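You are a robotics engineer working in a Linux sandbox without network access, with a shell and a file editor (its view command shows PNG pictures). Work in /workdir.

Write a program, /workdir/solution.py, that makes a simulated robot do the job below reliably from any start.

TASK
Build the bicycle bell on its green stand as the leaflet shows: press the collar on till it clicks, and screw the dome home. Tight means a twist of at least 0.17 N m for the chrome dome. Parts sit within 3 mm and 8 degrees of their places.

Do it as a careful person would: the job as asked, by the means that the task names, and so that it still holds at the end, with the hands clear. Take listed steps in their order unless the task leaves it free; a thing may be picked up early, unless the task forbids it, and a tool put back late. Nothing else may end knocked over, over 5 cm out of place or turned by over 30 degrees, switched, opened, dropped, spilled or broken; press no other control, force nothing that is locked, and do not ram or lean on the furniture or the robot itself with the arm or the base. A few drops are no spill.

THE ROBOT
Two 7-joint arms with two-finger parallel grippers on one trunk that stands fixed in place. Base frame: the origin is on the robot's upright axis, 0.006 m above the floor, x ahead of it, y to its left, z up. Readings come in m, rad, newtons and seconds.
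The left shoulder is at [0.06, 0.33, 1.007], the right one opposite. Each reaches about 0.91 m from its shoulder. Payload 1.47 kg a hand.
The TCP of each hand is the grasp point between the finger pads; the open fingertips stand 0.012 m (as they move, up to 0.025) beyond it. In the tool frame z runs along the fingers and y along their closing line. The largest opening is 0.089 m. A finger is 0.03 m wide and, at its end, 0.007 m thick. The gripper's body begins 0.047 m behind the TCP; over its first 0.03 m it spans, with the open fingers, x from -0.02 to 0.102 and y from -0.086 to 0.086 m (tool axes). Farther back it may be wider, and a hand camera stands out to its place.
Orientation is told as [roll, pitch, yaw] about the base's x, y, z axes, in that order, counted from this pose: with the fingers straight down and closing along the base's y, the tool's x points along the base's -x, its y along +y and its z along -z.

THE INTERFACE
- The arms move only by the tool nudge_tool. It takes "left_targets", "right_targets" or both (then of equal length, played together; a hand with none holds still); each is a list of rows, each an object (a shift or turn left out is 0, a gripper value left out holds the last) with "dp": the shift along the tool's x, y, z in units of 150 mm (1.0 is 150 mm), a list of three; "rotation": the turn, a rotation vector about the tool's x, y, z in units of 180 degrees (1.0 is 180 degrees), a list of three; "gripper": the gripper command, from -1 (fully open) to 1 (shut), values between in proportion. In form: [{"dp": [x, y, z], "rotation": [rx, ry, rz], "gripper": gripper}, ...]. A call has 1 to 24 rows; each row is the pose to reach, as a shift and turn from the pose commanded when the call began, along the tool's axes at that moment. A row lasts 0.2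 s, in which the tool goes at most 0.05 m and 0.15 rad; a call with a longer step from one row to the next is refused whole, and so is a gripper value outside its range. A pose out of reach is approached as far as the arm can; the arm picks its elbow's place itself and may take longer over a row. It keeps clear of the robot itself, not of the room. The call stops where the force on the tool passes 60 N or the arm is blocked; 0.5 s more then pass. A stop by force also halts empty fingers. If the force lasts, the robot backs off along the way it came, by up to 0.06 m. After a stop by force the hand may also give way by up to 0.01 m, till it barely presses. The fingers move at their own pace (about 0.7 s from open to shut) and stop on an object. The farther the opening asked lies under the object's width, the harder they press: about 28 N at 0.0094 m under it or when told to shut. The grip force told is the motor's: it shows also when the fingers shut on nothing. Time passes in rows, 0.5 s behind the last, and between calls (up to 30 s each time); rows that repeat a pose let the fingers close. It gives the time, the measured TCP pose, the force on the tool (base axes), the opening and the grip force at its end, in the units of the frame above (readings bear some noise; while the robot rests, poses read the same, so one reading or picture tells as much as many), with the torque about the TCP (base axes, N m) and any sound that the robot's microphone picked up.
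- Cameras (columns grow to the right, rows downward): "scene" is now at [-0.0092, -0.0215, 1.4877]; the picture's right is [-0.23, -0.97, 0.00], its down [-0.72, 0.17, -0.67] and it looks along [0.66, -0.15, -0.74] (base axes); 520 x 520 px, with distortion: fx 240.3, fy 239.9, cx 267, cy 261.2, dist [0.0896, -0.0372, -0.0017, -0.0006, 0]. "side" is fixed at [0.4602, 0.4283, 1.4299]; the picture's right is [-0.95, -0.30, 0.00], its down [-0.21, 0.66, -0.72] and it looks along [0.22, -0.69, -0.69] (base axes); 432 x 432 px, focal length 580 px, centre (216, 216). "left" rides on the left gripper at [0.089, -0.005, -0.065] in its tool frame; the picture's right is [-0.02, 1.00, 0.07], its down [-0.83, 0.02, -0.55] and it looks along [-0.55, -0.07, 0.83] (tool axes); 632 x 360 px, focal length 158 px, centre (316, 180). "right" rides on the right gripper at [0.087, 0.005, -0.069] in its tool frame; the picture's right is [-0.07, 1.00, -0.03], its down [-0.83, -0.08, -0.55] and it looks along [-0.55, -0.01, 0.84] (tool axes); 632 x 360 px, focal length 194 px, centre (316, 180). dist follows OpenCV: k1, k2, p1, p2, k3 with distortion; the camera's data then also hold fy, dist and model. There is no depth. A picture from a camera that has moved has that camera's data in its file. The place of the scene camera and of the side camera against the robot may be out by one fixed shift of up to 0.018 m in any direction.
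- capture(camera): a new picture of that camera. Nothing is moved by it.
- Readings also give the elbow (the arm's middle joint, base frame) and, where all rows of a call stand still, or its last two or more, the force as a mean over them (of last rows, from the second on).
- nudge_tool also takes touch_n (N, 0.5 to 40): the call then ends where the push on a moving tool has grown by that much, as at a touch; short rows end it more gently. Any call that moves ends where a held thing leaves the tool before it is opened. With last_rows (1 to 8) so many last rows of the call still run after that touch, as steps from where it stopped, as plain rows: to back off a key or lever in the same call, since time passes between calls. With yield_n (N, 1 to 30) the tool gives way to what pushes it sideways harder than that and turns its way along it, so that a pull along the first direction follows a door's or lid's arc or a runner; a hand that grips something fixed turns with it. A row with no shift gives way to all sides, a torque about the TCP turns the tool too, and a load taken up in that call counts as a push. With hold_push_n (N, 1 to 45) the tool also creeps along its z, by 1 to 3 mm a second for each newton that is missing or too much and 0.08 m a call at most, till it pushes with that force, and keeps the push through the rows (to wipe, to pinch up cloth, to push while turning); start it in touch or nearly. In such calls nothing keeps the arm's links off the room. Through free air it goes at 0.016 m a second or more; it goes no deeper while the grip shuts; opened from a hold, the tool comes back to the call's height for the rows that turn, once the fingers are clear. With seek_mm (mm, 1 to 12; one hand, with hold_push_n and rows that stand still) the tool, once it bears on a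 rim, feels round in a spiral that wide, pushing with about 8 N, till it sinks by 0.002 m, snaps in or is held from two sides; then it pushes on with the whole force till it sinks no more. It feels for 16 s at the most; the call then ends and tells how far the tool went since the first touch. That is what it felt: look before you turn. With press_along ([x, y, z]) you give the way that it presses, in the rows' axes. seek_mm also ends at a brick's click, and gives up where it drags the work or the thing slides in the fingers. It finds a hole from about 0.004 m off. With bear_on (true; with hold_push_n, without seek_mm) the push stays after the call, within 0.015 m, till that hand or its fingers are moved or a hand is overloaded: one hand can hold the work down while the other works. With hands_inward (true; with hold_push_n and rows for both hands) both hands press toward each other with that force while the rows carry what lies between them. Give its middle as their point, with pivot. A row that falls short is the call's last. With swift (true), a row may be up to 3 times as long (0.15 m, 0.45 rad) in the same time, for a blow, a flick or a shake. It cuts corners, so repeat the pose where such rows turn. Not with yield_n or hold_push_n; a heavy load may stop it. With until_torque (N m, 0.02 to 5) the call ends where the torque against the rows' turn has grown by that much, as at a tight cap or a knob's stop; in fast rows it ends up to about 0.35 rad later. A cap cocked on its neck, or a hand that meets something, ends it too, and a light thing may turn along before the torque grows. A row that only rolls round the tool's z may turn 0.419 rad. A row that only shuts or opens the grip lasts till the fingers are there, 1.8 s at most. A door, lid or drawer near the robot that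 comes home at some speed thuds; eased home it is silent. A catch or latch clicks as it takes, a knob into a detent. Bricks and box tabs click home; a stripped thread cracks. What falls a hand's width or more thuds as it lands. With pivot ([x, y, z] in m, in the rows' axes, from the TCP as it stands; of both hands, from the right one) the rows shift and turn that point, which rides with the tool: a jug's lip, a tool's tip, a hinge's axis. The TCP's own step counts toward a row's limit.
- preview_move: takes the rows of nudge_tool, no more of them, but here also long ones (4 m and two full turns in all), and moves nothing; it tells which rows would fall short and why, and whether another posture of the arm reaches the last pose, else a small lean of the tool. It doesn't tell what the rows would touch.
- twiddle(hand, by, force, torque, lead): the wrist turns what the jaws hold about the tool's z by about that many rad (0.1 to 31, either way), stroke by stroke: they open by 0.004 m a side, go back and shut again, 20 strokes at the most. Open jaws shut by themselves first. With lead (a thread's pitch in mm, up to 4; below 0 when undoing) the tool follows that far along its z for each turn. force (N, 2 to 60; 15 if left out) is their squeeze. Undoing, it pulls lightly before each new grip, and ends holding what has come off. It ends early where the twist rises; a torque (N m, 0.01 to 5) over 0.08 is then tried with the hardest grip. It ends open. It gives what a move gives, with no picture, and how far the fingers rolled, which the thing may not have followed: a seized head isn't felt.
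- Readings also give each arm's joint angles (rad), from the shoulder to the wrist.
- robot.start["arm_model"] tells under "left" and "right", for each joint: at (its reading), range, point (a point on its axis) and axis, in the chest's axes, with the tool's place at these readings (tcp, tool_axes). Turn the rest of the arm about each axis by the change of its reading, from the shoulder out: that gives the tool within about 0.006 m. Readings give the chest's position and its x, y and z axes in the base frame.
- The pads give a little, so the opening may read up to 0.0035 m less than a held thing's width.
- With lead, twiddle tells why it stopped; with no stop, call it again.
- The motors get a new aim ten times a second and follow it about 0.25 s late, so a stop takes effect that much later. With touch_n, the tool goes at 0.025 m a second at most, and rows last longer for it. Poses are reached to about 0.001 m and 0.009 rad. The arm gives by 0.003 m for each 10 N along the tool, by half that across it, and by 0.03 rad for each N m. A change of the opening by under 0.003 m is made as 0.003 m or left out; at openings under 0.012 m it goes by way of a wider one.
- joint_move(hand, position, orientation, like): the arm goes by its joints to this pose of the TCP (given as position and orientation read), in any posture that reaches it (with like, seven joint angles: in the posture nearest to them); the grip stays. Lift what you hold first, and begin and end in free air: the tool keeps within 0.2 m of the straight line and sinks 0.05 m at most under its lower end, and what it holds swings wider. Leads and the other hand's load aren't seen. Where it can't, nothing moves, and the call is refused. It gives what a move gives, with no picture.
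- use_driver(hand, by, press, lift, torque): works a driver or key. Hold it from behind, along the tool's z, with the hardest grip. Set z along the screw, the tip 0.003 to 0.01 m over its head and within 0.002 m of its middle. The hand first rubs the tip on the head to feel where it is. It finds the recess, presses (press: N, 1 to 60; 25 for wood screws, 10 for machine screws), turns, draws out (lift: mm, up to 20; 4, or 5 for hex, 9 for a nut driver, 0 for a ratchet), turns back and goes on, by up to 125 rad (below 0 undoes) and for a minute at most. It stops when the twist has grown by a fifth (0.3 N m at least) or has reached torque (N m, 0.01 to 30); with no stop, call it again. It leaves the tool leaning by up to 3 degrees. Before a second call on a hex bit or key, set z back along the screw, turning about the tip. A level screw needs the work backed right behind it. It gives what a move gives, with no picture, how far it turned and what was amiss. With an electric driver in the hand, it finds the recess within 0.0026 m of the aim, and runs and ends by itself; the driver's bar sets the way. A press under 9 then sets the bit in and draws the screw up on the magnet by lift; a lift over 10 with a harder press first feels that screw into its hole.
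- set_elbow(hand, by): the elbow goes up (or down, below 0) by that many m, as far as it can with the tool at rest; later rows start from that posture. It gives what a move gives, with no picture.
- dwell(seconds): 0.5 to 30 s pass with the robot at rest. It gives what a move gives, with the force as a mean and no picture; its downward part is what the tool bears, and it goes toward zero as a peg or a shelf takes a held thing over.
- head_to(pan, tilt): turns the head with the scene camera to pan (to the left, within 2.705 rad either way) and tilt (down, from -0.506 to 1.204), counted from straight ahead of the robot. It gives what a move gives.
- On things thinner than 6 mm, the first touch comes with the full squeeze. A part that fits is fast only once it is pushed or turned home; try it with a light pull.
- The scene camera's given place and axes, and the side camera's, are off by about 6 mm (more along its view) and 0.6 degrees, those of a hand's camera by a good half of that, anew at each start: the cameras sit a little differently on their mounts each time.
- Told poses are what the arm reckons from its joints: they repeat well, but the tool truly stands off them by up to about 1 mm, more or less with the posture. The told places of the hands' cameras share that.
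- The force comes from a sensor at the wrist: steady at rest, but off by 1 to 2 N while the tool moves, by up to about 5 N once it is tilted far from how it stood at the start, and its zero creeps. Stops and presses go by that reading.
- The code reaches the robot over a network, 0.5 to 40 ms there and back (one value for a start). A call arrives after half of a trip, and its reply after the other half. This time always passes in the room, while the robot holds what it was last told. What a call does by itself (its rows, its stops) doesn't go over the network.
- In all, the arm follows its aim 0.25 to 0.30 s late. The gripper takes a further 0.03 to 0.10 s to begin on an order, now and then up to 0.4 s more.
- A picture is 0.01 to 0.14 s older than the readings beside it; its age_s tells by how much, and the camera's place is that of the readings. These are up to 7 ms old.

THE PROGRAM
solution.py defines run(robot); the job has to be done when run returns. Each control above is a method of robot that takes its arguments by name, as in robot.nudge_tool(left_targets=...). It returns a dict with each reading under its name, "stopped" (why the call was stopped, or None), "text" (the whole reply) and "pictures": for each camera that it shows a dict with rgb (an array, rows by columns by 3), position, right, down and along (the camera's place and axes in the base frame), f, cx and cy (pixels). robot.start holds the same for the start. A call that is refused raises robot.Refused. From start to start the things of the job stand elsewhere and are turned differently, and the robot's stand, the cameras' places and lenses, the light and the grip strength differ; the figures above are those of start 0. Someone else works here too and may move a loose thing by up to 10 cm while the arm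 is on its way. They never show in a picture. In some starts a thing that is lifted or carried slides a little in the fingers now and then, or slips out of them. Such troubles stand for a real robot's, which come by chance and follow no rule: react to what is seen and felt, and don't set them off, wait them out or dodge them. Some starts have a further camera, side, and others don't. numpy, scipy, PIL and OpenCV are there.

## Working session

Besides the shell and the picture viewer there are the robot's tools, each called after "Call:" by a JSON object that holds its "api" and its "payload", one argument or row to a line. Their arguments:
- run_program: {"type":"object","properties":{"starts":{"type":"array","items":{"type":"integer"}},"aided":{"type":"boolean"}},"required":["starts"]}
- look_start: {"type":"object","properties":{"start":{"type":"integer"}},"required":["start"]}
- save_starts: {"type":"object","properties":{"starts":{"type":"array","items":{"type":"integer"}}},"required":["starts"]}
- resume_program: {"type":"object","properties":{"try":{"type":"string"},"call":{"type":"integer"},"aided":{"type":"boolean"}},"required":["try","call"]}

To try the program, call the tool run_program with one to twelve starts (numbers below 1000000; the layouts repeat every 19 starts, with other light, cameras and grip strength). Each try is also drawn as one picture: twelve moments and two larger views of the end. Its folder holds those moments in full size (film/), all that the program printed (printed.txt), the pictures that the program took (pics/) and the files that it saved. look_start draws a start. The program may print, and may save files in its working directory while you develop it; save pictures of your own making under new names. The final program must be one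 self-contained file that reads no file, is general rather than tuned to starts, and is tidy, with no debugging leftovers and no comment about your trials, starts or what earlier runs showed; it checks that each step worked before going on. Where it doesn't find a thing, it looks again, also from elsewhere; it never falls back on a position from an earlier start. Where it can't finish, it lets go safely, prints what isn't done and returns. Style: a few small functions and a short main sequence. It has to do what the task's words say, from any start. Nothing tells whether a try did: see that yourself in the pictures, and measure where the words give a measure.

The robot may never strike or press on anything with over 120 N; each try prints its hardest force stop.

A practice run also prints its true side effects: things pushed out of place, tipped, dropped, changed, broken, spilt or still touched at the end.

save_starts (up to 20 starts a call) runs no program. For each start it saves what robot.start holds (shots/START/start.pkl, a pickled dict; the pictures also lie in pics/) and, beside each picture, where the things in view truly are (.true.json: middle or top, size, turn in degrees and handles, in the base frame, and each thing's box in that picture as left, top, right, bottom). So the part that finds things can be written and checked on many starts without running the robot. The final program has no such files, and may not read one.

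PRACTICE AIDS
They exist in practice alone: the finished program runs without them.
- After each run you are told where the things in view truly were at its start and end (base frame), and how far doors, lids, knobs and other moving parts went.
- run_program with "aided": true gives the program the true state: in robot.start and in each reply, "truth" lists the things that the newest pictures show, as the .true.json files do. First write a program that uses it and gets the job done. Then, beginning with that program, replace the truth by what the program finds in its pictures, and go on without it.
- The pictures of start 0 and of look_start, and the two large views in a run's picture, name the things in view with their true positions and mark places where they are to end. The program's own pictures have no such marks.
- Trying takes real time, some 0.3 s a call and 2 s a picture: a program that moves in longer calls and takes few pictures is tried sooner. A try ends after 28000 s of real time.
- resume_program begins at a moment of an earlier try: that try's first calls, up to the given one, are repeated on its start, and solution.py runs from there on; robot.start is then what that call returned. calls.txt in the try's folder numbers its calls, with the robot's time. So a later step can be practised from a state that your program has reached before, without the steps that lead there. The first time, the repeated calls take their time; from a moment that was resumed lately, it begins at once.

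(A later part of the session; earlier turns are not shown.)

```bash
cd /workdir && cat src/e_bench.py src/f_find.py
```

```text
# ---------------------------------------------------------------- the bench

CLEAR = 10.0


class Ground:
    """The heights of the table, the boards and the bell, where a part may lie."""

    def __init__(self, bench):
        self.origin = bench.board_pose @ shift(-320, -150, -bench.size * BOARD_THICKNESS)
        self.points = apply(self.origin, plane((0, 740, 2), (0, 270, 2), 0))
        flat, far = self.points.reshape(-1, 3), 1e7
        supports = bench.things()[1:3] + [(part.shape, part.pose) for part in bench.parts if part.fitted]
        flat[:, 2] += far * np.max([shape.exits(apply(inv(pose), flat), far * UP) for shape, pose in supports], 0)

    def under(self, points):
        cells = (apply(inv(self.origin), points)[..., :2] / 2).round().astype(int)
        return self.points[cells[..., 1].clip(0, len(self.points) - 1), cells[..., 0].clip(0, len(self.points[0]) - 1), 2]


class Bench:
    """What is known of the work place, and the ways of the hands through it."""

    def __init__(self, robot):
        self.robot = robot
        self.hands = [Hand(robot, side) for side in ("left", "right")]
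        self.set_kit(np.eye(4), 1.0)

    def set_kit(self, pose, size):
        self.pose, self.board_pose, self.size = pose, pose, size
        self.stand, self.parts = stand_shape(size), kit_parts(size)
        self.set_next_edge(-250)

    def set_next_edge(self, edge):
        self.boards, self.surroundings = boards_shape(self.size, edge), surroundings_shape(self.size, edge)
        self.ground = Ground(self)

    def seat(self, part):
        """Where the part belongs; the rings' pins turn with the spinner."""
        spinner = self.parts[3]
        if part.name == "ring" and spinner.fitted:
            return spinner.pose @ inv(spinner.seat) @ part.seat
        return self.pose @ part.seat

    def pegs(self, part):
        return [self.board_pose @ shift(*self.size * np.array(peg[1:4])) for peg in PEGS if peg[0] == part.name]

    def things(self, but=None):
        """Shapes and poses of the surroundings, the boards, the stand and the parts at rest."""
        away = [but] + [hand.load for hand in self.hands]
        if but and but.name == "spinner":
            away += [part for part in self.parts if part.name == "ring" and part.fitted]
        return [(self.surroundings, self.board_pose), (self.boards, self.board_pose), (self.stand, self.pose),
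                *[(part.shape, part.pose) for part in self.parts if not part.lost and part not in away]]

    def room(self, hand, pose):
        """The room about a hand and its load, if it stood at this pose."""
        room = gap(hand_shape(round(hand.opening)), pose, self.things())
        return gap(hand.load.shape, pose @ hand.grip, self.things(), room) if hand.load else room

    def passable(self, hand, stations, room=CLEAR):
        return all(hand.reaches(pose, -4) and self.room(hand, pose) > room
                   for leg in itertools.pairwise(stations) for pose in hand.line(*leg, 12))

    def clear_over(self, hand, pose, height=0.0):
        """The lowest pose over this one that has room all round, and at least this height over the board."""
        lowest = max(at(pose)[2], at(self.pose)[2] + height)
        poses = [hand.raised(pose, z) for z in lowest + np.arange(0, 200, 5)]
        return next((pose for pose in poses if self.room(hand, pose) > CLEAR + 1), poses[-1])

    def crossings(self, hand, start, end):
        """Ways between two clear poses. Those for a load keep it low, and beside the bell rather than over it."""
        way = at(end) - at(start)
        if hand.load and way[2] > 20:
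            for short in (60, 85, 110):
                near = shift(*-way[:2] * min(1, short / (norm(way[:2]) + 1))) @ end
                yield [start, shift(z=-way[2]) @ near, near, end]
        yield [start, end]
        if hand.load:
            line = hand.line(start, end)
            halfway = line[len(line) // 2]
            for aside in (60, -60, 80):
                yield [start, shift(*(apply(self.pose, (0, aside, 0)) - at(halfway))[:2]) @ halfway, end]

    def route(self, hand, goal):
        """A free way: straight, or else up, across and down. None if there is none."""
        if not hand.load and self.passable(hand, [hand.pose, goal]):
            return [goal]
        leaving, arriving = (min(1, self.room(hand, pose) - 0.7) for pose in (hand.pose, goal))
        for height in (55, 70, 85, 105, 130, 160, 200, 260):
            start, end = (self.clear_over(hand, pose, height) for pose in (hand.pose, goal))
            if self.passable(hand, [hand.pose, start], leaving) and self.passable(hand, [end, goal], max(arriving, 0)):
                for crossing in self.crossings(hand, start, end):
                    if self.passable(hand, crossing):
                        return crossing + [goal]
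        return None

    def move(self, hand, goal):
        if goal is not hand.home:
            self.park(but=hand)
        if not (route := self.route(hand, goal)):
            raise Trouble(f"no way is free for the {hand.side} hand")
        hand.glide(*route)

    def park(self, but=None):
        for hand in self.hands:
            if hand is not but and norm(at(hand.pose) - at(hand.home)) > 10:
                self.move(hand, hand.home)

    def set_jaws(self, hand, opening):
        """Sets empty jaws, after rising as far as they need for room."""
        sweep = [hand_shape(width) for width in {round(width) for width in np.linspace(opening, hand.opening, 8)}]
        for height in range(0, 150, 15):
            pose = hand.raised(hand.pose, at(hand.pose)[2] + height)
            if all(gap(shape, pose, self.things()) > 8 for shape in sweep):
                break
        if height:
            hand.glide(pose)
        hand.set_jaws(opening)

    def viewpoint(self, hand, target, distance, roll, pitch=0):
        """The best pose with this roll from which the hand's camera sees the target, or None."""
        outward = turn(z=np.arctan2(*(target - hand.shoulder)[1::-1]))
        choices = itertools.product((0, 20, 45, 80, 130), (0, 12, 24, 36), (20, 35, 8))
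        for farther, tilt, dip in sorted(choices, key=lambda c: c[0] + c[1] + abs(c[2] - 20)):
            sight = apply(turn(y=-dip * DEG), (0, 0, distance + farther))
            pose = (shift(*target) @ outward @ turn(y=-tilt * DEG) @ turn(z=roll + np.pi) @ turn(y=pitch * DEG)
                    @ DOWN @ shift(*-at(hand.mount) - sight))
            eye = apply(pose, at(hand.mount))
            hidden = (shape.hides(apply(inv(place), [target + 8 * UP]), apply(inv(place), eye))[0]
                      for shape, place in self.things()[:3] if norm((target - at(self.pose))[:2]) > 30)
            high = at(pose)[2] > at(self.pose)[2] + 42
            if high and hand.reaches(pose, 6) and self.room(hand, pose) > CLEAR + 3 and not any(hidden):
                return pose
        return None

    def look_from(self, hand, pose):
        """A list with the picture from this pose, or an empty one if there is no way to it."""
        if pose is None or not self.route(hand, pose):
            return []
        self.move(hand, pose)
        return [hand.look()]

    def inspect(self, target, distance=115, count=3, hands=None):
        """Pictures of a place from different sides."""
        hand = min(hands or self.hands, key=lambda hand: (not hand.load, norm(target - hand.shoulder)))
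        if not hand.load:
            self.set_jaws(hand, OPEN)
        poses = [self.viewpoint(hand, target, distance, roll) for roll in np.linspace(-2.3, 2.3, 11)]
        poses = [pose for pose in poses if pose is not None]
        sights = np.array([apply(pose, at(hand.mount)) - target for pose in poses]).reshape(-1, 3)
        costs, views = norm(sights, axis=1), []
        for _ in poses:
            best = np.argmin(costs + [6 * abs(hand.wrist(pose)[1] - hand.wrist(hand.pose)[1]) for pose in poses])
            views += self.look_from(hand, poses[best])
            costs += 200 * (0.6 - norm(unit(sights) - unit(sights[best]), axis=1)).clip(0)
            if len(views) == count:
                break
        if not views:
            raise Trouble("a place cannot be seen")
        return views


# ---------------------------------------------------------------- finding the stand

def blur(image, sigma):
    return cv2.GaussianBlur(np.asarray(image, np.float32), (0, 0), sigma)


def peaks(scores, count, apart):
    """The indices of the highest peaks."""
    tops = np.argwhere(scores == maximum_filter(scores, apart))
    return sorted(map(tuple, tops), key=lambda top: -scores[top])[:count]


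def green_patches(views):
    """The places in the work space where the pictures agree on a green patch of the stand's size."""
    points = np.array([plane((400, 900, 8), (-500, 500, 8), z) for z in range(700, 840, 10)])
    green = -np.ma.stack([view.tints_at(points)[..., 1] for view in views]).clip(-0.2, 0.05).mean(0).filled(0)
    scores = np.array([blur(layer, 3) - 1.5 * blur(layer, 8) for layer in green])
    return [points[top] for top in peaks(scores, 6, (9, 11, 11))]


def fit_kit(hands, views, pose, size, errors, reaches):
    """Fits the stand's pose, the kit's size and the errors of the hands. Gives the agreement and these."""
    stand, board = stand_shape(size), board_shape(size)
    layers = [(view, *layer) for view in views for layer in ((stand, ()), (board, [(stand, pose)]))]
    pads = [(view, pad_shape(view.opening), None) for view in views[::2]]

    def changed(change):
        return pose @ shift(*change[:3]) @ turn(z=change[3] * DEG), size * (1 + change[4]), errors + change[5:]

    def place(change):
        new_pose, new_size, new_errors = changed(change)
        for hand, error in zip(hands, np.split(new_errors, 2)):
            hand.set_errors(error[:6], error[6:])
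        grown = new_pose @ np.diag([new_size / size] * 3 + [1])
        return [grown] * len(layers) + [view.tool @ DOWN for view, _, _ in pads]

    change = fit(layers + pads, place, [10, 10, 10, 8, 0.05] + [3, 3, 5, 0.3, 0.3, 0.3, 0.3, 0.3, 0.3] * 2, reaches)
    shares = [view.agreement(shape, pose, screens) for (view, shape, screens), pose in zip(layers, place(change))]
    return np.mean(shares), *changed(change)


def spot_stand(hands, views):
    """The stand's pose, the kit's size and the errors of the hands, roughly; None if it is not in the pictures."""
    for point in green_patches(views):
        facing = np.arctan2(point[1], point[0]) - np.pi / 2
        poses = [shift(*point + z * UP) @ turn(z=facing + skew * DEG) for z in (-8, 12) for skew in (-10, 0, 10)]
        fits = [fit_kit(hands, views, pose, 1.0, np.zeros(18), (10, 8, 8, 6, 5, 4, 3, 2)) for pose in poses]
        agreement, *best = max(fits, key=lambda found: found[0])
        if agreement > 0.45:
            return best
    return None


def find_stand(bench):
    """Looks over the table from on high, from new places until the stand shows."""
    for ahead, sideways in ((620, (1, 0.3)), (560, (1.4, 0.6)), (500, (1, 0.4))):
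        views = []
        for hand in bench.hands:
            for share in sideways:
                hand.glide(shift(ahead, share * hand.shoulder[1], 1060) @ turn(y=-35 * DEG) @ turn(z=np.pi) @ DOWN)
                views.append(hand.look())
            hand.glide(hand.home)
        if found := spot_stand(bench.hands, views):
            return fit_kit(bench.hands, views, *found, (2,))[1:], views
    raise Trouble("the green stand is not to be seen")


def measure_kit(bench):
    """Looks at the stand from all round, which also tells how the cameras sit on the hands."""
    for _ in range(3):
        (pose, size, errors), overview = find_stand(bench)
        bench.set_kit(pose, size)
        sights = [(hand, bench.viewpoint(hand, apply(pose, (0, 0, RIM + 10)), distance, roll, pitch))
                  for hand in bench.hands
                  for roll, distance, pitch in ((-2.3, 190, 0), (-1.5, 110, -20), (-0.7, 190, 20), (0, 115, 0),
                                                (0.7, 190, -20), (1.5, 130, 15), (2.3, 115, -10))]
        views = [view for hand, sight in sights for view in bench.look_from(hand, sight)]
        agreement, pose, size, _ = fit_kit(bench.hands, views, pose, size, errors, (8, 6, 5, 4, 3, 2, 2, 2))
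        say('kit', agreement, at(pose), at(pose) - at(bench.pose), size, len(views), _)  #dev
        if agreement > 0.55:
            bench.set_kit(pose, size)
            return learn_backdrops(bench, overview + views)
        bench.park()
    raise Trouble("the stand cannot be measured")


def learn_backdrops(bench, views):
    """Notes how the board, the table and the bell's floor look to each camera."""
    areas = [plane((-200, 200, 12), (-90, 80, 12), 0), plane((245, 420, 8), (-100, 90, 8), -BOARD_THICKNESS),
             plane((-16, 16, 2), (-16, 16, 2), FLOOR)]
    for hand in bench.hands:
        tints = [[view.tints_at(apply(bench.pose, bench.size * area)) for view in views if view.hand is hand]
                 for area in areas]
        hand.backdrops = [np.ma.median(np.ma.stack(area).reshape(-1, 3), axis=0).filled(0) for area in tints]


# ---------------------------------------------------------------- finding the parts

def likeness(view, name):
    """For each pixel, the chance that it shows such a part."""
    def density(mean, spread):
        return np.exp(-0.5 * (((view.tints - mean) / spread) ** 2).sum(2)) / np.prod(spread)

    if not view.likeness:
        parts = {other: density(view.hand.backdrops[0] + mean, spread) for other, (mean, spread) in LOOKS.items()}
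        backdrop = sum(density(mean - (0.15, 0, 0), (0.35, 0.035, 0.045)) for mean in view.hand.backdrops)
        rest = 0.2 * sum(parts.values()) + backdrop + 0.3
        view.likeness = {other: blur(share / (0.8 * share + rest), 0.8) for other, share in parts.items()}
    return view.likeness[name]


def colour_cover(views, part, poses):
    """For each pose, how far the pictures have the part's colour where it would be."""
    points = part.flesh @ poses[:, :3, :3].transpose(0, 2, 1) + poses[:, None, :3, 3]
    return np.mean([sample(likeness(view, part.name), view.pixels(points)).mean(1) for view in views], axis=0)


def likely_spots(bench, views, part):
    """The places on the bench that look most like the part."""
    points = bench.ground.points + 6 * UP
    flat = points.reshape(-1, 3)
    seen = [view.shows(flat, [(bench.stand, bench.pose)]).reshape(points.shape[:2]) for view in views]
    chances = [sample(likeness(view, part.name), view.pixels(points)) for view in views]
    chance = np.sum(np.multiply(seen, chances), axis=0) / (np.sum(seen, axis=0) + 0.5)
    chance *= bench.surroundings.distances(apply(inv(bench.board_pose), flat + 9 * UP)).reshape(chance.shape) > 0
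    if norm(part.middle() - apply(bench.pose, RIM * UP)) > 80:
        chance[points[..., 2] > at(bench.pose)[2] + 10] *= 0.15
    width = {"dome": 7, "lever": 3, "spinner": 3}.get(part.name, 1.7)
    scores = blur(chance, width) - blur(chance, 3 * width)
    for shape, pose in bench.things(part)[3:]:
        near = norm(points - apply(pose, shape.middle), axis=2) < shape.radius + 15
        scores[near] *= shape.distances(apply(inv(pose), points[near] - 4 * UP)) > 4
    for spot in part.false_spots:
        scores *= norm(points - spot, axis=2) > 15
    for place in [part.pose, *bench.pegs(part)]:
        scores *= 1 + np.exp(-norm((points - at(place))[..., :2], axis=2) / 40)
    return [points[top] for top in peaks(scores, 4, 15)]


def climb(bench, views, part, spot, tipping, count):
    """Resting poses near the spot in which the part covers its own colour, the best first."""
    skin = part.shape.sparse - part.shape.middle
    skin = skin[skin[:, 2] < skin[:, 2].min() + 1] if tipping < 0.5 else skin

    def settle(turns, middles):
        points = skin @ turns.transpose(0, 2, 1) + middles[:, None]
        heights = middles[:, 2] + (bench.ground.under(points) - points[..., 2]).max(1)
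        poses = np.tile(np.eye(4), (count, 1, 1))
        poses[:, :3, :3] = turns
        poses[:, :3, 3] = np.c_[middles[:, :2], heights] - turns @ part.shape.middle
        return poses, colour_cover(views, part, poses) - 0.004 * heights

    def spin(angle):
        return Rotation.from_rotvec(CHANCE.normal(0, angle, (count, 3)) * (tipping, tipping, 1)).as_matrix()

    poses, scores = settle(spin(2), spot + CHANCE.normal(0, 4, (count, 3)))
    for step in np.geomspace(1, 0.08, 90):
        middles = poses[:, :3, :3] @ part.shape.middle + poses[:, :3, 3] + CHANCE.normal(0, 5 * step, (count, 3))
        new_poses, new_scores = settle(spin(0.5 * step) @ poses[:, :3, :3], middles)
        better = new_scores > scores
        poses[better], scores[better] = new_poses[better], new_scores[better]
    return poses[np.argsort(-scores)]


def distinct(part, poses, count):
    """The first poses that differ from each other."""
    kept = []
    for pose in poses:
        if len(kept) < count and all(np.trace((inv(other) @ pose @ same)[:3, :3]) < 2.9
                                     for other in kept for same in part.twins):
            kept.append(pose)
    return kept


def match(views, part, pose, screens):
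    """How well the pictures show the part at this pose (0 to 1)."""
    edges = np.mean([view.agreement(part.shape, pose, screens) for view in views])
    return edges * np.sqrt(colour_cover(views, part, pose[None])[0])


def recognise(bench, views, part, spot):
    """How well the part is seen near the spot, and its pose."""
    screens = bench.things(part)[1:]

    def standing(pose):
        pose = fit_pose(views, part.shape, pose, [2, 2, 0.1, 0.001, 0.001, 10], screens=screens)
        return 1.15 * match(views, part, pose, screens), pose

    def lying(pose):
        for reaches in ((5, 4, 3, 2), (3, 2, 2)):
            skin = apply(pose, part.shape.sparse)
            pose = shift(z=-max(0, np.min(skin[:, 2] - bench.ground.under(skin)))) @ pose
            pose = fit_pose(views, part.shape, pose, [2, 2, 0.2, 5, 5, 10], reaches, screens)
        return match(views, part, pose, screens), pose

    upright = [place for place in [bench.seat(part), *bench.pegs(part)] if norm(at(place) - spot) < 22]
    upright += list(climb(bench, views, part, spot, 0, 30)[:6:2])
    tipped = distinct(part, climb(bench, views, part, spot, 0.1, 40), 2)
    if part.name != "dome":
        tipped += distinct(part, climb(bench, views, part, spot, 1, 200), 10)
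    if not part.lost:
        tipped.append(part.pose)
    quality, pose = max([*map(standing, upright), *map(lying, tipped)], key=lambda one: one[0])
    # The collar looks alike both ways up, so it is taken to lie as it last did.
    turned_over = part.name == "collar" and pose[:3, 2] @ (part.pose[:3, 2] + 0.3 * UP) < 0
    return quality, pose @ part.flip if turned_over else pose


def next_edge(bench, views):
    """Where the neighbouring board ends, to the left of the kit."""
    local = plane((-330, bench.size * BOARD_X[0] - 10, 1), (-70, 70, 4), 0)
    unlike = [abs(view.tints_at(apply(bench.board_pose, local)) - view.hand.backdrops[0]).sum(2) for view in views]
    profile = np.ma.median(np.ma.vstack(unlike), axis=0).filled(0)
    return local[0, 2 + np.argmax(profile[4:] - profile[:-4]), 0]


def search(bench, views, part):
    """Looks through pictures of the bench for a part whose place is not known."""
    found = [(0.2, part.pose)]
    for rank, spot in enumerate(likely_spots(bench, views, part)):
        square = spot + box((-8, 0, 8), (-8, 0, 8), (0,))
        clear = [view for view in views if view.shows(square, [(bench.stand, bench.pose)]).sum() > 5]
        if clear and found[-1][0] < 0.45:
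            quality, pose = recognise(bench, clear, part, spot)
            found.append((quality * 0.8 ** rank, pose))
    quality, part.pose = max(found, key=lambda one: one[0])
    part.lost = quality <= 0.2
    say('search', part.name, np.array([one[0] for one in found[1:]]), check(part))  #dev


def track_stand(bench, views):
    """Keeps up with the stand, which is loose, and with what is fitted on it. Tells how far it has gone."""
    screens = bench.things()[3:] + [(hand.load.shape, hand.pose @ hand.grip) for hand in bench.hands if hand.load]

    def rated(pose, *reaches):
        spread = np.array([1, 1, 0.001, 0.0001, 0.0001, 1]) * max(reaches, default=1)
        pose = fit_pose(views, bench.stand, pose, spread, (*reaches, 4, 3, 2, 2), screens)
        return np.mean([view.agreement(bench.stand, pose, screens) for view in views]), pose

    found = [rated(bench.pose)]
    if found[0][0] < 0.38:
        found += [rated(shift(*(point - at(bench.pose))[:2]) @ bench.pose @ turn(z=skew * DEG), 10, 8, 8, 6, 5)
                  for point in [at(bench.pose), *green_patches(views)[:2]] for skew in (-15, 0, 15)]
    agreement, pose = max(found, key=lambda one: one[0])
    way = at(pose) - at(bench.pose)
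    say(' stand', agreement, len(found), way[:2], heading(inv(bench.pose) @ pose) / DEG)  #dev
    if agreement < 0.3:
        raise Trouble("the stand is not where it was")
    if len(views) == 1:
        pose = shift(*-way / 2) @ pose
    for part in bench.parts:
        if part.fitted:
            part.pose = pose @ inv(bench.pose) @ part.pose
    bench.pose = pose
    bench.ground = Ground(bench)
    return norm(way)


def survey_bench(bench, distance):
    """Pictures of the whole bench, with the places of the stand and the boards brought up to date."""
    right, middle, left = (bench.inspect(apply(bench.board_pose, (x, -20, 0)), distance, 2) for x in (210, 0, -190))
    views = right + middle + left
    track_stand(bench, middle)
    bench.board_pose = fit_pose(views, board_shape(bench.size), bench.board_pose, [3, 3, 0.001, 0.0001, 0.0001, 1],
                                (8, 6, 4, 3, 2), bench.things()[2:])
    bench.set_next_edge(next_edge(bench, left))
    say('edge', next_edge(bench, left), at(inv(bench.pose) @ bench.board_pose), heading(inv(bench.pose) @ bench.board_pose) / DEG)  #dev
    return views


def survey_bell(bench, distance):
    """Pictures of the bell and the stand's foot from all round."""
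    views = bench.inspect(apply(bench.pose, RIM * UP), distance - 90, 4)
    track_stand(bench, views)
    return views


def locate(bench, part):
    """Takes a close look at a part; if it is not where it was, searches the bench from new places."""
    last, part.false_spots = part.pose, []
    surveys = [survey_bench, survey_bell][::1 if norm(at(last) - apply(bench.pose, RIM * UP)) > 80 else -1]
    for distance, survey in itertools.product((220, 190, 270), surveys):
        if part.lost:
            views = survey(bench, distance)
            for other in sorted(bench.parts, key=lambda other: -other.shape.radius):
                if other.lost and (other is part or survey is survey_bench):
                    search(bench, views, other)
        if not part.lost:
            quality, pose = recognise(bench, bench.inspect(part.middle()), part, part.middle())
            part.false_spots.append(part.middle())
            part.pose, part.lost = (pose, False) if quality > 0.27 else (last, True)
            say('locate', part.name, quality, check(part, pose))  #dev
            if not part.lost:
                return
    raise Trouble(f"the {part.name} is not to be seen")
```

```bash
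cd /workdir && cat src/g_grasp.py src/h_build.py
```

```text
# ---------------------------------------------------------------- planning a grasp

RELEASE, STROKE = 5.0, np.pi / 2
TILTS, ANGLES = np.arange(-30, 61, 6) * DEG, np.arange(0, 360, 3) * DEG


@dataclasses.dataclass
class Plan:
    """The hand takes a part at the pick pose and lets it go at the put pose: on its seat, or else on the board."""
    hand: Hand
    pick: np.ndarray
    opening: float
    width: float
    grip: np.ndarray
    put: np.ndarray
    fits: bool


def by_cost(choices):
    return sorted(choices, key=lambda choice: choice[0])


def refined(choices, refine):
    """Takes choices that come cheapest first, and yields in that order the dearer ones that refine makes of them."""
    waiting = []
    for choice in choices:
        while waiting and waiting[0][0] <= choice[0]:
            yield waiting.pop(0)
        waiting = by_cost([*waiting, *refine(*choice)])
    yield from waiting


def hand_room(things, pose, opening):
    """The room about a hand at this pose and on its way down to it."""
    room = 4.0
    for height in (0, 4, 10, 18, 28):
        if room > 0:
            room = gap(hand_shape(round(opening)), above(pose, height), things, room)
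    return room


def pick_room(bench, hand, part, pose, width):
    """The room about a hand that takes the part at this pose, and the opening to come with."""
    corners = apply(pose, box((-15, 15), (-width / 2 - 3, width / 2 + 3), (fingertip(width),)))
    failed = any(norm(at(miss)) < 4 and norm(turn_of(miss)) < 10 * DEG for miss in inv(pose) @ np.array(
        [np.eye(4), *part.failed_picks]))
    if (failed or not hand.reaches(pose, 4) or not hand.reaches(above(pose, 30), 2)
            or np.any(corners[:, 2] < bench.ground.under(corners[:, None] + circle(3, 0, sides=4)).min(1))):
        return 0, width
    room, choices = gap(hand_shape(round(width)), pose, bench.things(part), 4), [(0, width)]
    for opening in width + np.array([14, 9, 5]):
        if room > 0.3 and choices[-1][0] < 0.8 * room:
            choices.append((min(room, hand_room(bench.things(), pose, opening)), opening))
    return max(choices)


def tool_on(frame, width, offset, tilt):
    """The pose of a tool with its fingertips on a hold, set off along the pads and tilted camera side up."""
    return frame @ DOWN @ turn(y=tilt) @ shift(offset, 0, 2 - fingertip(width))


def fitting_grips(bench, part, hands):
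    """The ways to hold the part on its seat, the best first: (cost, hand, width, grip, the tool's pose)."""
    things, seat = bench.things(part), bench.seat(part)
    strokes = [about(at(seat), turn(z=-share * STROKE)) for share in ((0, 0.5, 1) if part.name == "dome" else (0,))]

    def tried(cost, frame, width, offset, tilt):
        for hand, twin, flip in itertools.product(hands, part.twins[:max(1, part.symmetry // 2)], (0, np.pi)):
            grip = inv(tool_on(frame @ turn(z=flip), width, offset, tilt * DEG))
            sweep = strokes @ seat @ twin @ inv(grip)
            if hand.reaches(above(sweep[0], part.entry + 8), 2) and all(hand.reaches(pose, 3) for pose in sweep):
                room = min(hand_room(things, above(pose, part.slack), opening)
                           for pose in sweep for opening in (width, width + RELEASE))
                if room > 0.3:
                    yield cost + 1 / room - 0.25, hand, width, grip, sweep[0]

    holds = enumerate(part.holds[:2 if part.name == "spinner" else 1])
    return refined(by_cost((2 * rank + 0.02 * offset ** 2 + 0.4 * abs(tilt), *hold, offset, tilt) for rank, hold in holds
                           for offset in (0, -5, 5, 9) for tilt in range(-12, 25, 6)), tried)


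def direct_plans(bench, part):
    """The plans that take the part straight to its seat, the best first."""
    def tried(cost, hand, width, grip, put):
        for pick in part.pose @ part.twins @ inv(grip):
            if lean(pick @ DOWN) < 45 * DEG:
                room, opening = pick_room(bench, hand, part, pick, width)
                if room > 0.4:
                    roll = abs(hand.wrist(pick)[1] - hand.wrist(put)[1])
                    yield (cost + 2 / room - 0.5 + 0.2 * roll + 3 * lean(pick @ DOWN) ** 2,
                           Plan(hand, pick, opening, width, grip, put, True))

    if min(map(lean, part.pose @ part.twins)) < 50 * DEG:
        for _, plan in refined(fitting_grips(bench, part, bench.hands), tried):
            yield plan


def free_spots(bench, part, hands):
    """Places on the board that these hands reach from above; first come the roomy ones, far from its edges."""
    things, choices = bench.things(part), []
    for x, y in itertools.product(range(-190, 191, 20), (-84, -72, -55, -35, -15, 0, 15)):
        point = apply(bench.board_pose, (bench.size * x, bench.size * y, 0))
        ring = np.vstack([point + circle(radius, 4) for radius in range(4, 40, 4)])
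        taken = np.any([shape.distances(apply(inv(pose), ring)) < 3 for shape, pose in things], axis=0)
        room = norm(ring - point, axis=1)[taken].min(initial=36)
        if any(hand.reaches(shift(*point + 50 * UP) @ turn(z=np.pi) @ DOWN, 25) for hand in hands) and room > 14:
            choices.append((0.4 * max(0, -50 - y, abs(x) - 160) + 0.04 * norm(point - part.middle()) - room, point))
    return [point for _, point in by_cost(choices)]


def can_stand_up(bench, part, pose):
    """Tells whether a hand could lean in along the bore of a tipped part, as it must to stand it up."""
    tool = (shift(*apply(pose, part.shape.middle) + 15 * UP) @ turn(z=np.arctan2(pose[1, 2], pose[0, 2]))
            @ tool_on(np.eye(4), 40, 12, TILTS[-1]))
    swerves = [about(at(pose), turn(z=angle * DEG)) @ tool for angle in (-12, 0, 12)]
    return (any(all(hand.reaches(tool, 15) for tool in swerves) for hand in bench.hands)
            and all(gap(hand_shape(70), shift(z=-8) @ tool, bench.things(part)) > 1 for tool in swerves))


def resting_puts(bench, hand, part, grip, width, tilt, spots):
    """The poses at which a tool with this tilt can set the part down on one of the spots."""
    things, tool = bench.things(part), DOWN @ turn(y=tilt)
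    skin = apply(tool @ grip, part.shape.sparse)
    lowest = min(skin[:, 2].min(), apply(tool, hand_shape(round(width)).sparse)[:, 2].min() - 1)
    tool = shift(*-apply(tool @ grip, part.shape.middle)[:2], -lowest) @ tool
    poses = [(rank, shift(*spot) @ turn(z=heading(bench.board_pose) + yaw * DEG) @ tool)
             for rank, spot in enumerate(spots) for yaw in range(0, 360, 15)]
    for _, pose in by_cost((rank + 4 * abs(hand.wrist(pose)[1]), pose) for rank, pose in poses
                           if hand.reaches(pose, 6) and hand.reaches(above(pose, 40), 2)):
        if (np.ptp(bench.ground.under(apply(pose @ grip, part.shape.sparse))) < 1
                and gap(part.shape, pose @ grip, things[:1] + things[2:]) > 8
                and gap(hand_shape(round(width + 30)), above(pose, 6), things) > 5
                and hand_room(things, pose, width + RELEASE + 3) > 0.4
                and (lean(pose @ grip) < 50 * DEG or can_stand_up(bench, part, pose @ grip))):
            yield pose


def level_holds(part):
    """The holds that lie about level: (frame, width, slope, the part's pose once narrow jaws have squared it)."""
    for (frame, width), twin, flip in itertools.product(part.holds, part.twins, (0, np.pi)):
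        hold = part.pose @ twin @ frame @ turn(z=flip)
        slope = np.arcsin(hold[2, 1].clip(-1, 1))
        level = shift(*at(hold)) @ turn(z=np.arctan2(-hold[0, 1], hold[1, 1]))
        if abs(slope) > 38 * DEG or flip and part.symmetry == ROUND and frame[2, 2] > 0.5:
            continue
        if width < 20:
            yield level, width, slope, level @ turn(x=-slope) @ inv(level) @ part.pose @ twin
        else:
            yield level @ turn(x=slope), width, slope, part.pose @ twin


def depths(points):
    """How far the lowest of the points is under the origin, after each of the turns about y."""
    return (np.outer(np.sin(ANGLES), points[:, 0]) - np.outer(np.cos(ANGLES), points[:, 2])).max(1)


def settling_costs(part, pose):
    """For each of the turns about y, how badly the part would lie once it is let go; least if it ends upright."""
    heights = depths(apply(pose, part.shape.sparse) - apply(pose, part.flesh.mean(0)))
    starts = rests = np.arange(len(ANGLES))
    for _ in range(40):
        rests = rests + np.argmin([heights.take(rests + step, mode="wrap") for step in (-1, 0, 1)], axis=0) - 1
    leans = np.array([lean(turn(y=angle) @ pose) for angle in ANGLES]).take(rests, mode="wrap")
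    return maximum_filter((20 + 15 * leans) * (leans > 27 * DEG), 7, mode="wrap") + 0.3 * abs(rests - starts)


def interim_grips(part):
    """The ways to take the part and turn it, the best first: (pick pose, width, grip, the tilt for letting go)."""
    tilts, offsets, ends = np.meshgrid(TILTS, np.arange(-12, 13, 3), TILTS)
    steps, choices = ((ends - tilts) / ANGLES[1]).round().astype(int), []
    for frame, width, slope, pose in level_holds(part):
        local = inv(frame) @ pose
        fall = 3 + 15 * abs(np.sin(ends)) - offsets * np.sin(ends) - depths(apply(local, part.shape.sparse))[steps]
        costs = (settling_costs(part, local)[steps] + (fall.clip(0) / 5) ** 2 + 4 * tilts ** 2 + 2 * ends ** 2
                 + abs(offsets / 8) ** 3 + 6 * abs(slope))
        choices += [(costs[n].min(), frame, width, offsets[n][0], tilts[n][0], pose, TILTS[costs[n].argmin()])
                    for n in np.ndindex(costs.shape[:2])]
    for _, frame, width, offset, tilt, pose, end in by_cost(choices):
        pick = tool_on(frame, width, offset, tilt)
        yield pick, width, inv(pick) @ pose, end


def interim_plans(bench, part, least):
    """Plans with at least this room that set the part down where it is easier to take, the best first."""
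    fitters = [hand for hand in bench.hands if next(fitting_grips(bench, part, [hand]), None)]
    spots = free_spots(bench, part, fitters)
    hands = sorted(bench.hands, key=lambda hand: norm(hand.shoulder - part.middle()))
    for pick, width, grip, tilt in interim_grips(part):
        for hand in hands:
            room, opening = pick_room(bench, hand, part, pick, width)
            if room > least and gap(hand_shape(round(width + 2)), np.eye(4), [(part.shape, grip)]) > 0.3:
                for put in itertools.islice(resting_puts(bench, hand, part, grip, width, tilt, spots), 3):
                    yield Plan(hand, pick, opening, width, grip, put, False)


def choose_plan(bench, part):
    """The best plan that the arm can carry out."""
    plans = itertools.chain(itertools.islice(direct_plans(bench, part), 8),
                            interim_plans(bench, part, 0.8), interim_plans(bench, part, 0.1))
    for plan in itertools.islice(plans, 60):
        hand, height = plan.hand, at(bench.pose)[2] + 130
        bench.park(but=hand)
        if hand.can_follow(hand.raised(plan.pick, height), plan.pick, hand.raised(plan.pick, height),
                           hand.raised(plan.put, height), plan.put):
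            say('plan', part.name, hand.side, 'FIT' if plan.fits else 'interim', 'w', plan.width, plan.opening, 'tilt', np.arcsin([plan.pick[2, 0], plan.put[2, 0]]).round(3) // DEG, 'ends', round(lean(plan.put @ plan.grip) / DEG), 'at', at(inv(bench.pose) @ plan.put @ plan.grip).round(), 'yaw', round(heading(inv(bench.pose) @ plan.put) / DEG), 'grip', at(plan.grip).round(), 'room', pick_room(bench, hand, part, plan.pick, plan.width)[0])  #dev
            return plan
    part.failed_picks = []
    raise Trouble(f"the {part.name} cannot be taken where it lies")


# ---------------------------------------------------------------- handling the parts

def pick_up(bench, part, plan):
    """Takes the part, after a last look from just over it."""
    hand = plan.hand
    bench.set_jaws(hand, plan.opening)
    bench.move(hand, above(plan.pick, 30))
    view, screens = hand.look(), bench.things(part)[1:]
    pose = fit_pose([view], part.shape, part.pose, [2, 2, 0.01, 0.001, 0.001, 3], screens=screens)
    say(' hover', match([view], part, pose, screens), at(pose) - at(part.pose))  #dev
    if match([view], part, pose, screens) < 0.15 or norm(at(pose) - at(part.pose)) > 2.5:
        raise Trouble(f"the {part.name} has been moved")
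    hand.glide(above(plan.pick, 16), step=8)
    if hand.lower(plan.pick, (10, 6, 3, 0)) > 2:
        raise Trouble(f"the fingers did not get down to the {part.name}")
    hand.set_jaws(0)
    hand.load, hand.width, hand.grip = part, plan.width, inv(hand.pose) @ plan.pick @ plan.grip
    hand.grip[1, 3] = plan.grip[1, 3]
    say(' closed', hand.opening, plan.width, at(inv(plan.pick) @ hand.pose), hand.force)  #dev
    hand.look()  #dev
    hand.glide(above(hand.pose, 30), step=5)
    say(' lifted', hand.opening)  #dev
    hand.look()  #dev
    if hand.opening < 0.5 * plan.width:
        raise Trouble(f"the {part.name} did not come along")


def check_grip(hand, view):
    """Sees how the part sits between the pads."""
    part = hand.load

    def place(change):
        return [view.tool @ about(fingertip(hand.opening) * UP, nudge(change)) @ hand.grip]

    change = fit([(view, part.shape, ())], place, [0.5, 0.3, 0.5, 0.5, 2, 0.5], (4, 3, 2, 2))
    say(' in hand', change, match([view], part, place(change)[0], ()))  #dev
    hand.grip = inv(view.tool) @ place(change)[0]
    say('  held', check(part, hand.pose @ hand.grip))  #dev


def release(hand, spare=RELEASE):
    hand.load.pose, hand.load = hand.pose @ hand.grip, None
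    hand.set_jaws(hand.opening + spare)
    hand.look()  #dev
    hand.glide(above(hand.pose, 25), step=6)


def set_down(bench, hand, put):
    bench.move(hand, above(put, 15))
    hand.look()  #dev
    height = hand.lower(put, (6, 2, -0.5))
    say(' set down', height, hand.force)  #dev
    release(hand, RELEASE + 3)


def insert(bench, hand, put):
    """Lines the held part up with its pin and slides it down."""
    part = hand.load
    relative = inv(bench.seat(part)) @ put
    bench.move(hand, above(put, part.entry + 8))
    hand.glide(above(put, part.entry + 4), step=8)
    view = hand.look()
    track_stand(bench, [view])
    check_grip(hand, view)
    goal = bench.seat(part) @ relative
    goal = shift(*at(bench.seat(part)) - at(goal @ hand.grip)) @ goal
    height = hand.lower(goal, (part.entry + 3, part.entry + 1, *np.arange(part.entry - 3, part.slack + 1, -5), part.slack - 1))
    say(' lowered', height, at(hand.pose) - at(goal), hand.force)  #dev
    hand.look()  #dev
    release(hand)


def on_pin(bench, part, proud):
    """Tells whether the part is in its place, though maybe this much too high."""
    errors = [inv(bench.seat(part)) @ part.pose @ twin for twin in part.twins]
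    return any(norm(at(error)[:2]) < 1.8 and abs(at(error)[2]) < proud and lean(error) < 6 * DEG
               and (part.symmetry == ROUND or abs(heading(error)) < 5 * DEG) for error in errors)


def review(bench, hand, part):
    """Looks at the bell and notes how this part and the ones that can swivel sit."""
    views = bench.inspect(apply(bench.seat(part), part.shape.middle), count=3, hands=[hand])
    track_stand(bench, views)
    for other in (bench.parts[0], bench.parts[3]):
        if other.fitted and part.name != "dome":
            other.pose = fit_pose(views, other.shape, other.pose, [0.3, 0.3, 0.01, 0.001, 0.001, 5], screens=bench.things(other)[2:])
            say('  ', other.name, at(inv(bench.seat(other)) @ other.pose), heading(inv(bench.seat(other)) @ other.pose) / DEG)  #dev
    screens = bench.things(part)[2:]
    poses = [fit_pose(views, part.shape, bench.seat(part) @ shift(z=height), [1, 1, 1, 2, 2, 6], screens=screens)
             for height in np.arange(0, part.entry + 2, 3)]
    qualities = [match(views, part, pose, screens) for pose in poses]
    part.pose = poses[np.argmax(qualities)]
    say('review', part.name, np.array(qualities), at(inv(bench.seat(part)) @ part.pose), heading(inv(bench.seat(part)) @ part.pose) / DEG, check(part))  #dev
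    if max(qualities) < 0.2:
        raise Trouble(f"the {part.name} is not on its pin")


def tool_at_seat(bench, part):
    """The hand that best gets at the part on its seat, the width it holds and its pose there."""
    grips = [(cost, hand, width, put) for hand in bench.hands for cost, width, _, put in fitting_grips(bench, hand, part)]
    if not grips:
        raise Trouble(f"no hand gets at the {part.name}")
    return by_cost(grips)[0]


def press_collar(bench, collar):
    """Presses on the collar with the fingertips, on both sides of the post, until it clicks."""
    (hand, _, goal), opening = tool_at_seat(bench, collar), 5.2 * bench.size + 2.6
    goal[:3, 3] = apply(bench.seat(collar), (0, 0, COLLAR * bench.size)) - fingertip(opening) * goal[:3, 2]
    bench.set_jaws(hand, opening)
    bench.move(hand, above(goal, 20))
    height = hand.lower(goal, (14, 10, 7, 4, -1))
    say(' touch', height, hand.opening, lean(goal @ DOWN) / DEG)  #dev
    for force in range(5, 46, 5):
        hand.play([hand.pose] * 8, hand.opening, hold_push_n=force, yield_n=2)
        if clicked := "snap" in hand.reply.get("heard", ""):
            break
    say(' pressed', force, clicked, at(hand.pose) - at(goal))  #dev
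    hand.play([hand.pose] * 10, hand.opening, hold_push_n=1, yield_n=1.5)
    hand.set_jaws(17)
    hand.glide(above(hand.pose, 20), step=6)
    review(bench, hand, collar)
    return clicked


def screw_dome(bench, dome):
    """Turns the dome down stroke by stroke, then tightens it by the twist felt at the wrist."""
    (hand, width, start), axis = tool_at_seat(bench, dome), at(bench.pose)
    start = shift(z=at(dome.pose)[2] - at(bench.seat(dome))[2]) @ start
    bench.set_jaws(hand, width + 10)
    bench.move(hand, above(start, 25))
    hand.lower(start, (12, 4, 0))
    hand.set_jaws(0)
    for _ in range(24):
        sunk = shift(z=at(hand.pose)[2] - at(start)[2])
        free = hand.play([shift(z=-1.5) @ sunk @ about(axis, turn(z=-angle)) @ start
                          for angle in np.linspace(0, STROKE, 14)[1:]], until_torque=0.07)
        sunk = shift(z=at(hand.pose)[2] - at(start)[2])
        say(' stroke', at(sunk)[2], hand.force, hand.torque[2] * 1000, heading(hand.pose @ inv(start)) / DEG)  #dev
        hand.set_jaws(width + 8)
        hand.glide(above(sunk @ start, 1.5))
        hand.feel(sunk @ start)
        slack = hand.twist(axis)
        hand.set_jaws(0)
        if not free:
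            break
    twist = 0
    hand.play([hand.pose] * 5, hold_push_n=7)
    for _ in range(16):
        angle = np.clip((TIGHT + 0.015 - twist) / 0.012, 1, 5) * DEG
        hand.play([about(axis, turn(z=-angle)) @ hand.pose] * 3, hold_push_n=7)
        twist = hand.twist(axis) - slack
        say(' twist', twist * 1000, hand.force, heading(hand.pose @ inv(start)) / DEG, at(hand.pose) - at(start))  #dev
        if twist > TIGHT:
            break
    hand.play([hand.pose] * 5, hold_push_n=1)
    hand.set_jaws(width + 10)
    hand.glide(above(hand.pose, 25), step=6)
    review(bench, hand, dome)
    return twist > TIGHT


def fit_part(bench, part):
    """One go at a part: it either ends fitted or lies better for the next go."""
    fasten = {"collar": press_collar, "dome": screw_dome}.get(part.name)
    proud = 5 if fasten else 2
    locate(bench, part)
    if not on_pin(bench, part, proud):
        plan = choose_plan(bench, part)
        pick_up(bench, part, plan)
        if not plan.fits:
            return set_down(bench, plan.hand, plan.put)
        insert(bench, plan.hand, plan.put)
        review(bench, plan.hand, part)
    if on_pin(bench, part, proud):
        part.fitted = (not fasten or fasten(bench, part)) and on_pin(bench, part, 2)


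def recover(bench):
    """After a trouble: backs off, and sets down on the board what is still held."""
    for hand in bench.hands:
        hand.rest()
        if hand.load and hand.opening < 0.5 * hand.width:
            hand.load.pose, hand.load = None, None
        if not hand.load and hand.reply[hand.side + "_gripper_force"] > 5:
            hand.set_jaws(hand.opening + RELEASE)
        if at(hand.pose)[2] < at(bench.pose)[2] + 130:
            hand.glide(above(hand.pose, 25), step=6)
        if hand.load:
            tilt = np.arctan2(hand.pose[2, 0], -hand.pose[2, 2])
            puts = resting_puts(bench, hand, hand.load, hand.grip, hand.width, tilt, free_spots(bench, hand.load, [hand]))
            set_down(bench, hand, next(puts, hand.load.pose @ inv(hand.grip)))


def run(robot):
    bench = Bench(robot)
    for hand in bench.hands:
        hand.unfold()
    measure_kit(bench)
    for part in bench.parts:
        for _ in range(6):
            try:
                fit_part(bench, part)
            except (Trouble, robot.Refused) as trouble:
                print("TROUBLE", trouble)
                recover(bench)
            if part.fitted:
                break
        else:
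            print("NOT DONE", part.name)
            break
    bench.park()
```

```bash
cd /workdir && cat dev_wrap.py lib.py mk.sh lg.sh t10.py ed.py
```

```text
# ---- development wrapper
import pickle, traceback, sys
np.set_printoptions(precision=2, suppress=True, linewidth=200)
LOG = []
DEV = {"calls": 0, "truth": {}, "bench": None}
class Spy:
    def __init__(s, robot):
        s._r = robot; s.start = robot.start; s.Refused = robot.Refused; s.note(robot.start)
    def note(s, r):
        if r.get("truth"):
            names = {t["name"] for t in r["truth"]}
            for n in names:
                new = [t for t in r["truth"] if t["name"] == n]
                if len(new) >= len(DEV["truth"].get(n, [])): DEV["truth"][n] = new
        DEV["last"] = r
    def __getattr__(s, name):
        def call(**kw):
            DEV["calls"] += 1
            r = getattr(s._r, name)(**kw); s.note(r)
            extra = {k: v for k, v in r.items() if k not in s.start and k not in ("truth", "pictures", "text", "stopped") and "mean" not in k and "joints allow" not in k and "stopped in" not in k}
            if name != "capture" and "every row" not in r["text"] and (extra or r.get("stopped")): print("   #%d" % DEV["calls"], name, (r.get("stopped") or "")[:90], str(extra)[:400])
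            return r
        return call
def say(*a): print("#%d" % DEV["calls"], *[round(float(x), 2) if isinstance(x, (float, np.floating)) else x for x in a])
NAMES={'lever':'thumb lever','spring':'lever spring','cog':'cog','spinner':'spinner','ring':'striker ring','collar':'collar','dome':'chrome dome'}
def check(part, pose=None):
    pose = part.pose if pose is None else pose
    if pose is None: return "none"
    s = "%s lean %.0f" % (apply(inv(DEV["bench"].board_pose), at(pose)).round(1), lean(pose) / DEG)
    T = DEV["truth"].get(NAMES[part.name]); m = apply(pose, part.shape.middle)
    if not T: return s
    t = min(T, key=lambda t: norm(1000 * np.array(t["centre"]) - m))
    return s + " | true d %s tilt %s" % ((1000 * np.array(t["centre"]) - m).round(1), t["tilt"])
_look = Hand.look
def look(self):
    v = _look(self); b = DEV["bench"]; r = DEV["last"]
    pic = dict(r["pictures"][self.side]); pic["rgb"] = cv2.imencode(".png", pic["rgb"])[1]
    v.n = len(LOG)
    LOG.append(dict(call=DEV["calls"], tag="/".join(f.name for f in traceback.extract_stack()[-6:-1]), side=self.side, pic=pic, w=self.opening, truth=r.get("truth"),
                    stand=b.pose, board=b.board_pose, size=b.size, parts=[p.pose for p in b.parts], load=b.parts.index(self.load) if self.load else None, grip=self.grip,
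                    told_mount=self.told_mount, errors=[(h.mount_error, h.arm_error) for h in b.hands]))
    return v
Hand.look = look
_init = Bench.__init__
def init(self, robot): DEV["bench"] = self; _init(self, robot)
Bench.__init__ = init
_run = run
def run(robot):
    import io; out = sys.stdout; sys.stdout = buf = io.StringIO()
    try: _run(Spy(robot))
    except Exception: traceback.print_exc(file=sys.stdout)
    finally:
        sys.stdout = out; text = buf.getvalue(); open("full.txt", "w").write(text)
        print("\n".join(l[:200] for l in text.splitlines() if any(w in l for w in ("TROUBLE", "NOT DONE", "Error", "Not done", "interim")))[-600:])
        b = DEV["bench"]
        pickle.dump(dict(views=LOG, start=dict(b.robot.start), truth=DEV["truth"], errors=[(h.mount_error, h.arm_error) for h in b.hands], stand=b.pose, board=b.board_pose, size=b.size), open("log.pkl", "wb"))
import glob as _g
for _f in sorted(_g.glob('/workdir/src/[a-y]_*.py')): exec(compile(open(_f).read(),_f,'exec'))
def say(*a): print(*[round(float(x), 2) if isinstance(x, (float, np.floating)) else x for x in a])
def check(*p): return ''
from ut import load,grid,label
import pickle,time
np.set_printoptions(precision=2,suppress=True,linewidth=170)
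class FakeRobot:
    def __init__(s,n): s.start=pickle.load(open(f'/workdir/shots/{n}/start.pkl','rb')) if isinstance(n,int) else n
def draw(v,items,P,half,n=450,gamma=.75,screens=()):
    eye=at(v.camera);z=unit(P-eye);x=unit(np.cross(z,UP if abs(z[2])<.97 else v.camera[:3,1]));y=np.cross(z,x);g=np.linspace(-half,half,n)
    im=cv2.remap(v.rgb,v.pixels(P+g[None,:,None]*x+g[:,None,None]*y).astype(np.float32),None,cv2.INTER_CUBIC)
    im=(255*(im/255.)**gamma).astype(np.uint8)
    for (shape,T),col in zip(items,itertools.cycle([(0,255,0),(255,255,0),(0,255,255),(255,0,255)])):
        pts,_,_=v.outline(shape,T,screens);d=apply(T,pts)-eye;d=d*(norm(P-eye)/(d@z))[:,None]
        for a,b in (np.stack([d@x,d@y],1)/half+1)/2*(n-1):
            if 0<a<n and 0<b<n: cv2.circle(im,(int(a*16),int(b*16)),12,col,-1,cv2.LINE_AA,4)
    return im
def old_views(n,start=0):
    R=FakeRobot(start);H={s:Hand(R,s) for s in('left','right')};V=[]
    for r in load(n):
        h=H[r['side']];h.opening=r['w']*1000;v=View(r['pic'],h);v.tag=r['tag'];v.truth=r['truth'];V.append(v)
    return H,V
def views(n,start=None):
    d=sorted(_g.glob(f'/workdir/runs/{int(n):03d}_start{"*" if start is None else start}'))[0];L=pickle.load(open(d+'/log.pkl','rb'))
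    b=Bench(FakeRobot(L['start']));b.set_kit(L['stand'],L['size']);b.board_pose=L['board']
    for h,e in zip(b.hands,L['errors']): h.mount_error,h.arm_error=e
    V=[]
    for i,r in enumerate(L['views']):
        h=b.hands[r['side']=='right'];h.opening=r['w'];h.told_mount=r['told_mount'];p=dict(r['pic']);p['rgb']=cv2.imdecode(p['rgb'],1);v=View(p,h);v.r=r;v.tag=r['tag'];v.n=i;V.append(v)
    b.L=L
    return b,V
def beliefs(b,v):
    r=v.r;it=[(b.stand,r['stand'])]
    it+=[(p.shape,v.tool@r['grip'] if i==r['load'] else T) for i,(p,T) in enumerate(zip(b.parts,r['parts'])) if T is not None]
    return it
def sub(f,a,b):
    s=open(f).read(); assert a in s,(f,a); open(f,'w').write(s.replace(a,b))
def starts(n): return sorted(int(d.split('start')[1]) for d in _g.glob(f'/workdir/runs/{int(n):03d}_*'))
NAMES={'lever':'thumb lever','spring':'lever spring','cog':'cog','spinner':'spinner','ring':'striker ring','collar':'collar','dome':'chrome dome'}
def truth_of(b,part):
    return min(b.L['truth'][NAMES[part.name]],key=lambda t:t['centre'][2]-.01*t['centre'][1])
def true_pose(b,part):
    t=truth_of(b,part);R=turn(z=(t['yaw']+(35.8 if part.name=='lever' else 0))*DEG)
    return shift(*1000*np.array(t['centre'])-apply(R,part.shape.middle))@R
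#!/bin/bash
# mk.sh [extra.py] : dev build
cd /workdir; cat src/[a-y]_*.py $1 dev_wrap.py > solution.py; python3 -c "import ast;ast.parse(open('solution.py').read())"
#!/bin/bash
# lg.sh RUN START [from to]
awk -v a=${3:-0} -v b=${4:-99999} '{n=$1; sub("#","",n); if (n+0>=a && n+0<=b || n+0==0) print}' /workdir/runs/$(printf %03d $1)_start$2/full.txt | sed -E "s/ +/ /g; s/\[ /[/g; s/hand would fall short': 'row [0-9, ]*//; s/\(1 is at the shoulder\)//; s/; another posture.*//; s/stopped in row ([0-9]+) \((left|right) hand\)/row \1/; s/the force on the tool changed by as much as was asked; the/touch/" | cut -c1-${W:-210}
from lib import *
def state(b,v,upto):
    b.pose=v.r['stand']
    for i,(p,T) in enumerate(zip(b.parts,v.r['parts'])):
        p.lost=T is None;p.pose=np.eye(4) if T is None else T;p.fitted=i<upto
for s,i,lo,hi,last in ((10,2,220,242,(5,-10,110)),(4,6,710,733,(-200,-10,110))):
    b,V=views(20,s);learn_backdrops(b,V[:18]);W=[v for v in V if lo<=v.r['call']<=hi];state(b,W[0],i);b.set_next_edge(next_edge(b,W[-2:]))
    p=b.parts[i];p.pose=b.pose@shift(*last);print([apply(inv(b.pose),x).round() for x in likely_spots(b,W,p)]);t=time.time();search(b,W,p);print(p.middle(),lean(p.pose)/DEG,b.L['truth'][NAMES[p.name]],time.time()-t)
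    for h in b.hands: h.can_follow=lambda *a:True
    b.park=lambda **k:None
    for k in range(4):
        t=time.time();pl=choose_plan(b,p);print(time.time()-t)
        if pl.fits:break
        p.pose=pl.put@pl.grip
def sub(f,a,b):
    s=open(f).read(); assert a in s,(f,a); open(f,'w').write(s.replace(a,b))
def between(f,a,b,new):
    s=open(f).read(); i=s.index(a); j=s.index(b,i) if b else len(s); open(f,'w').write(s[:i]+new+s[j:])
```

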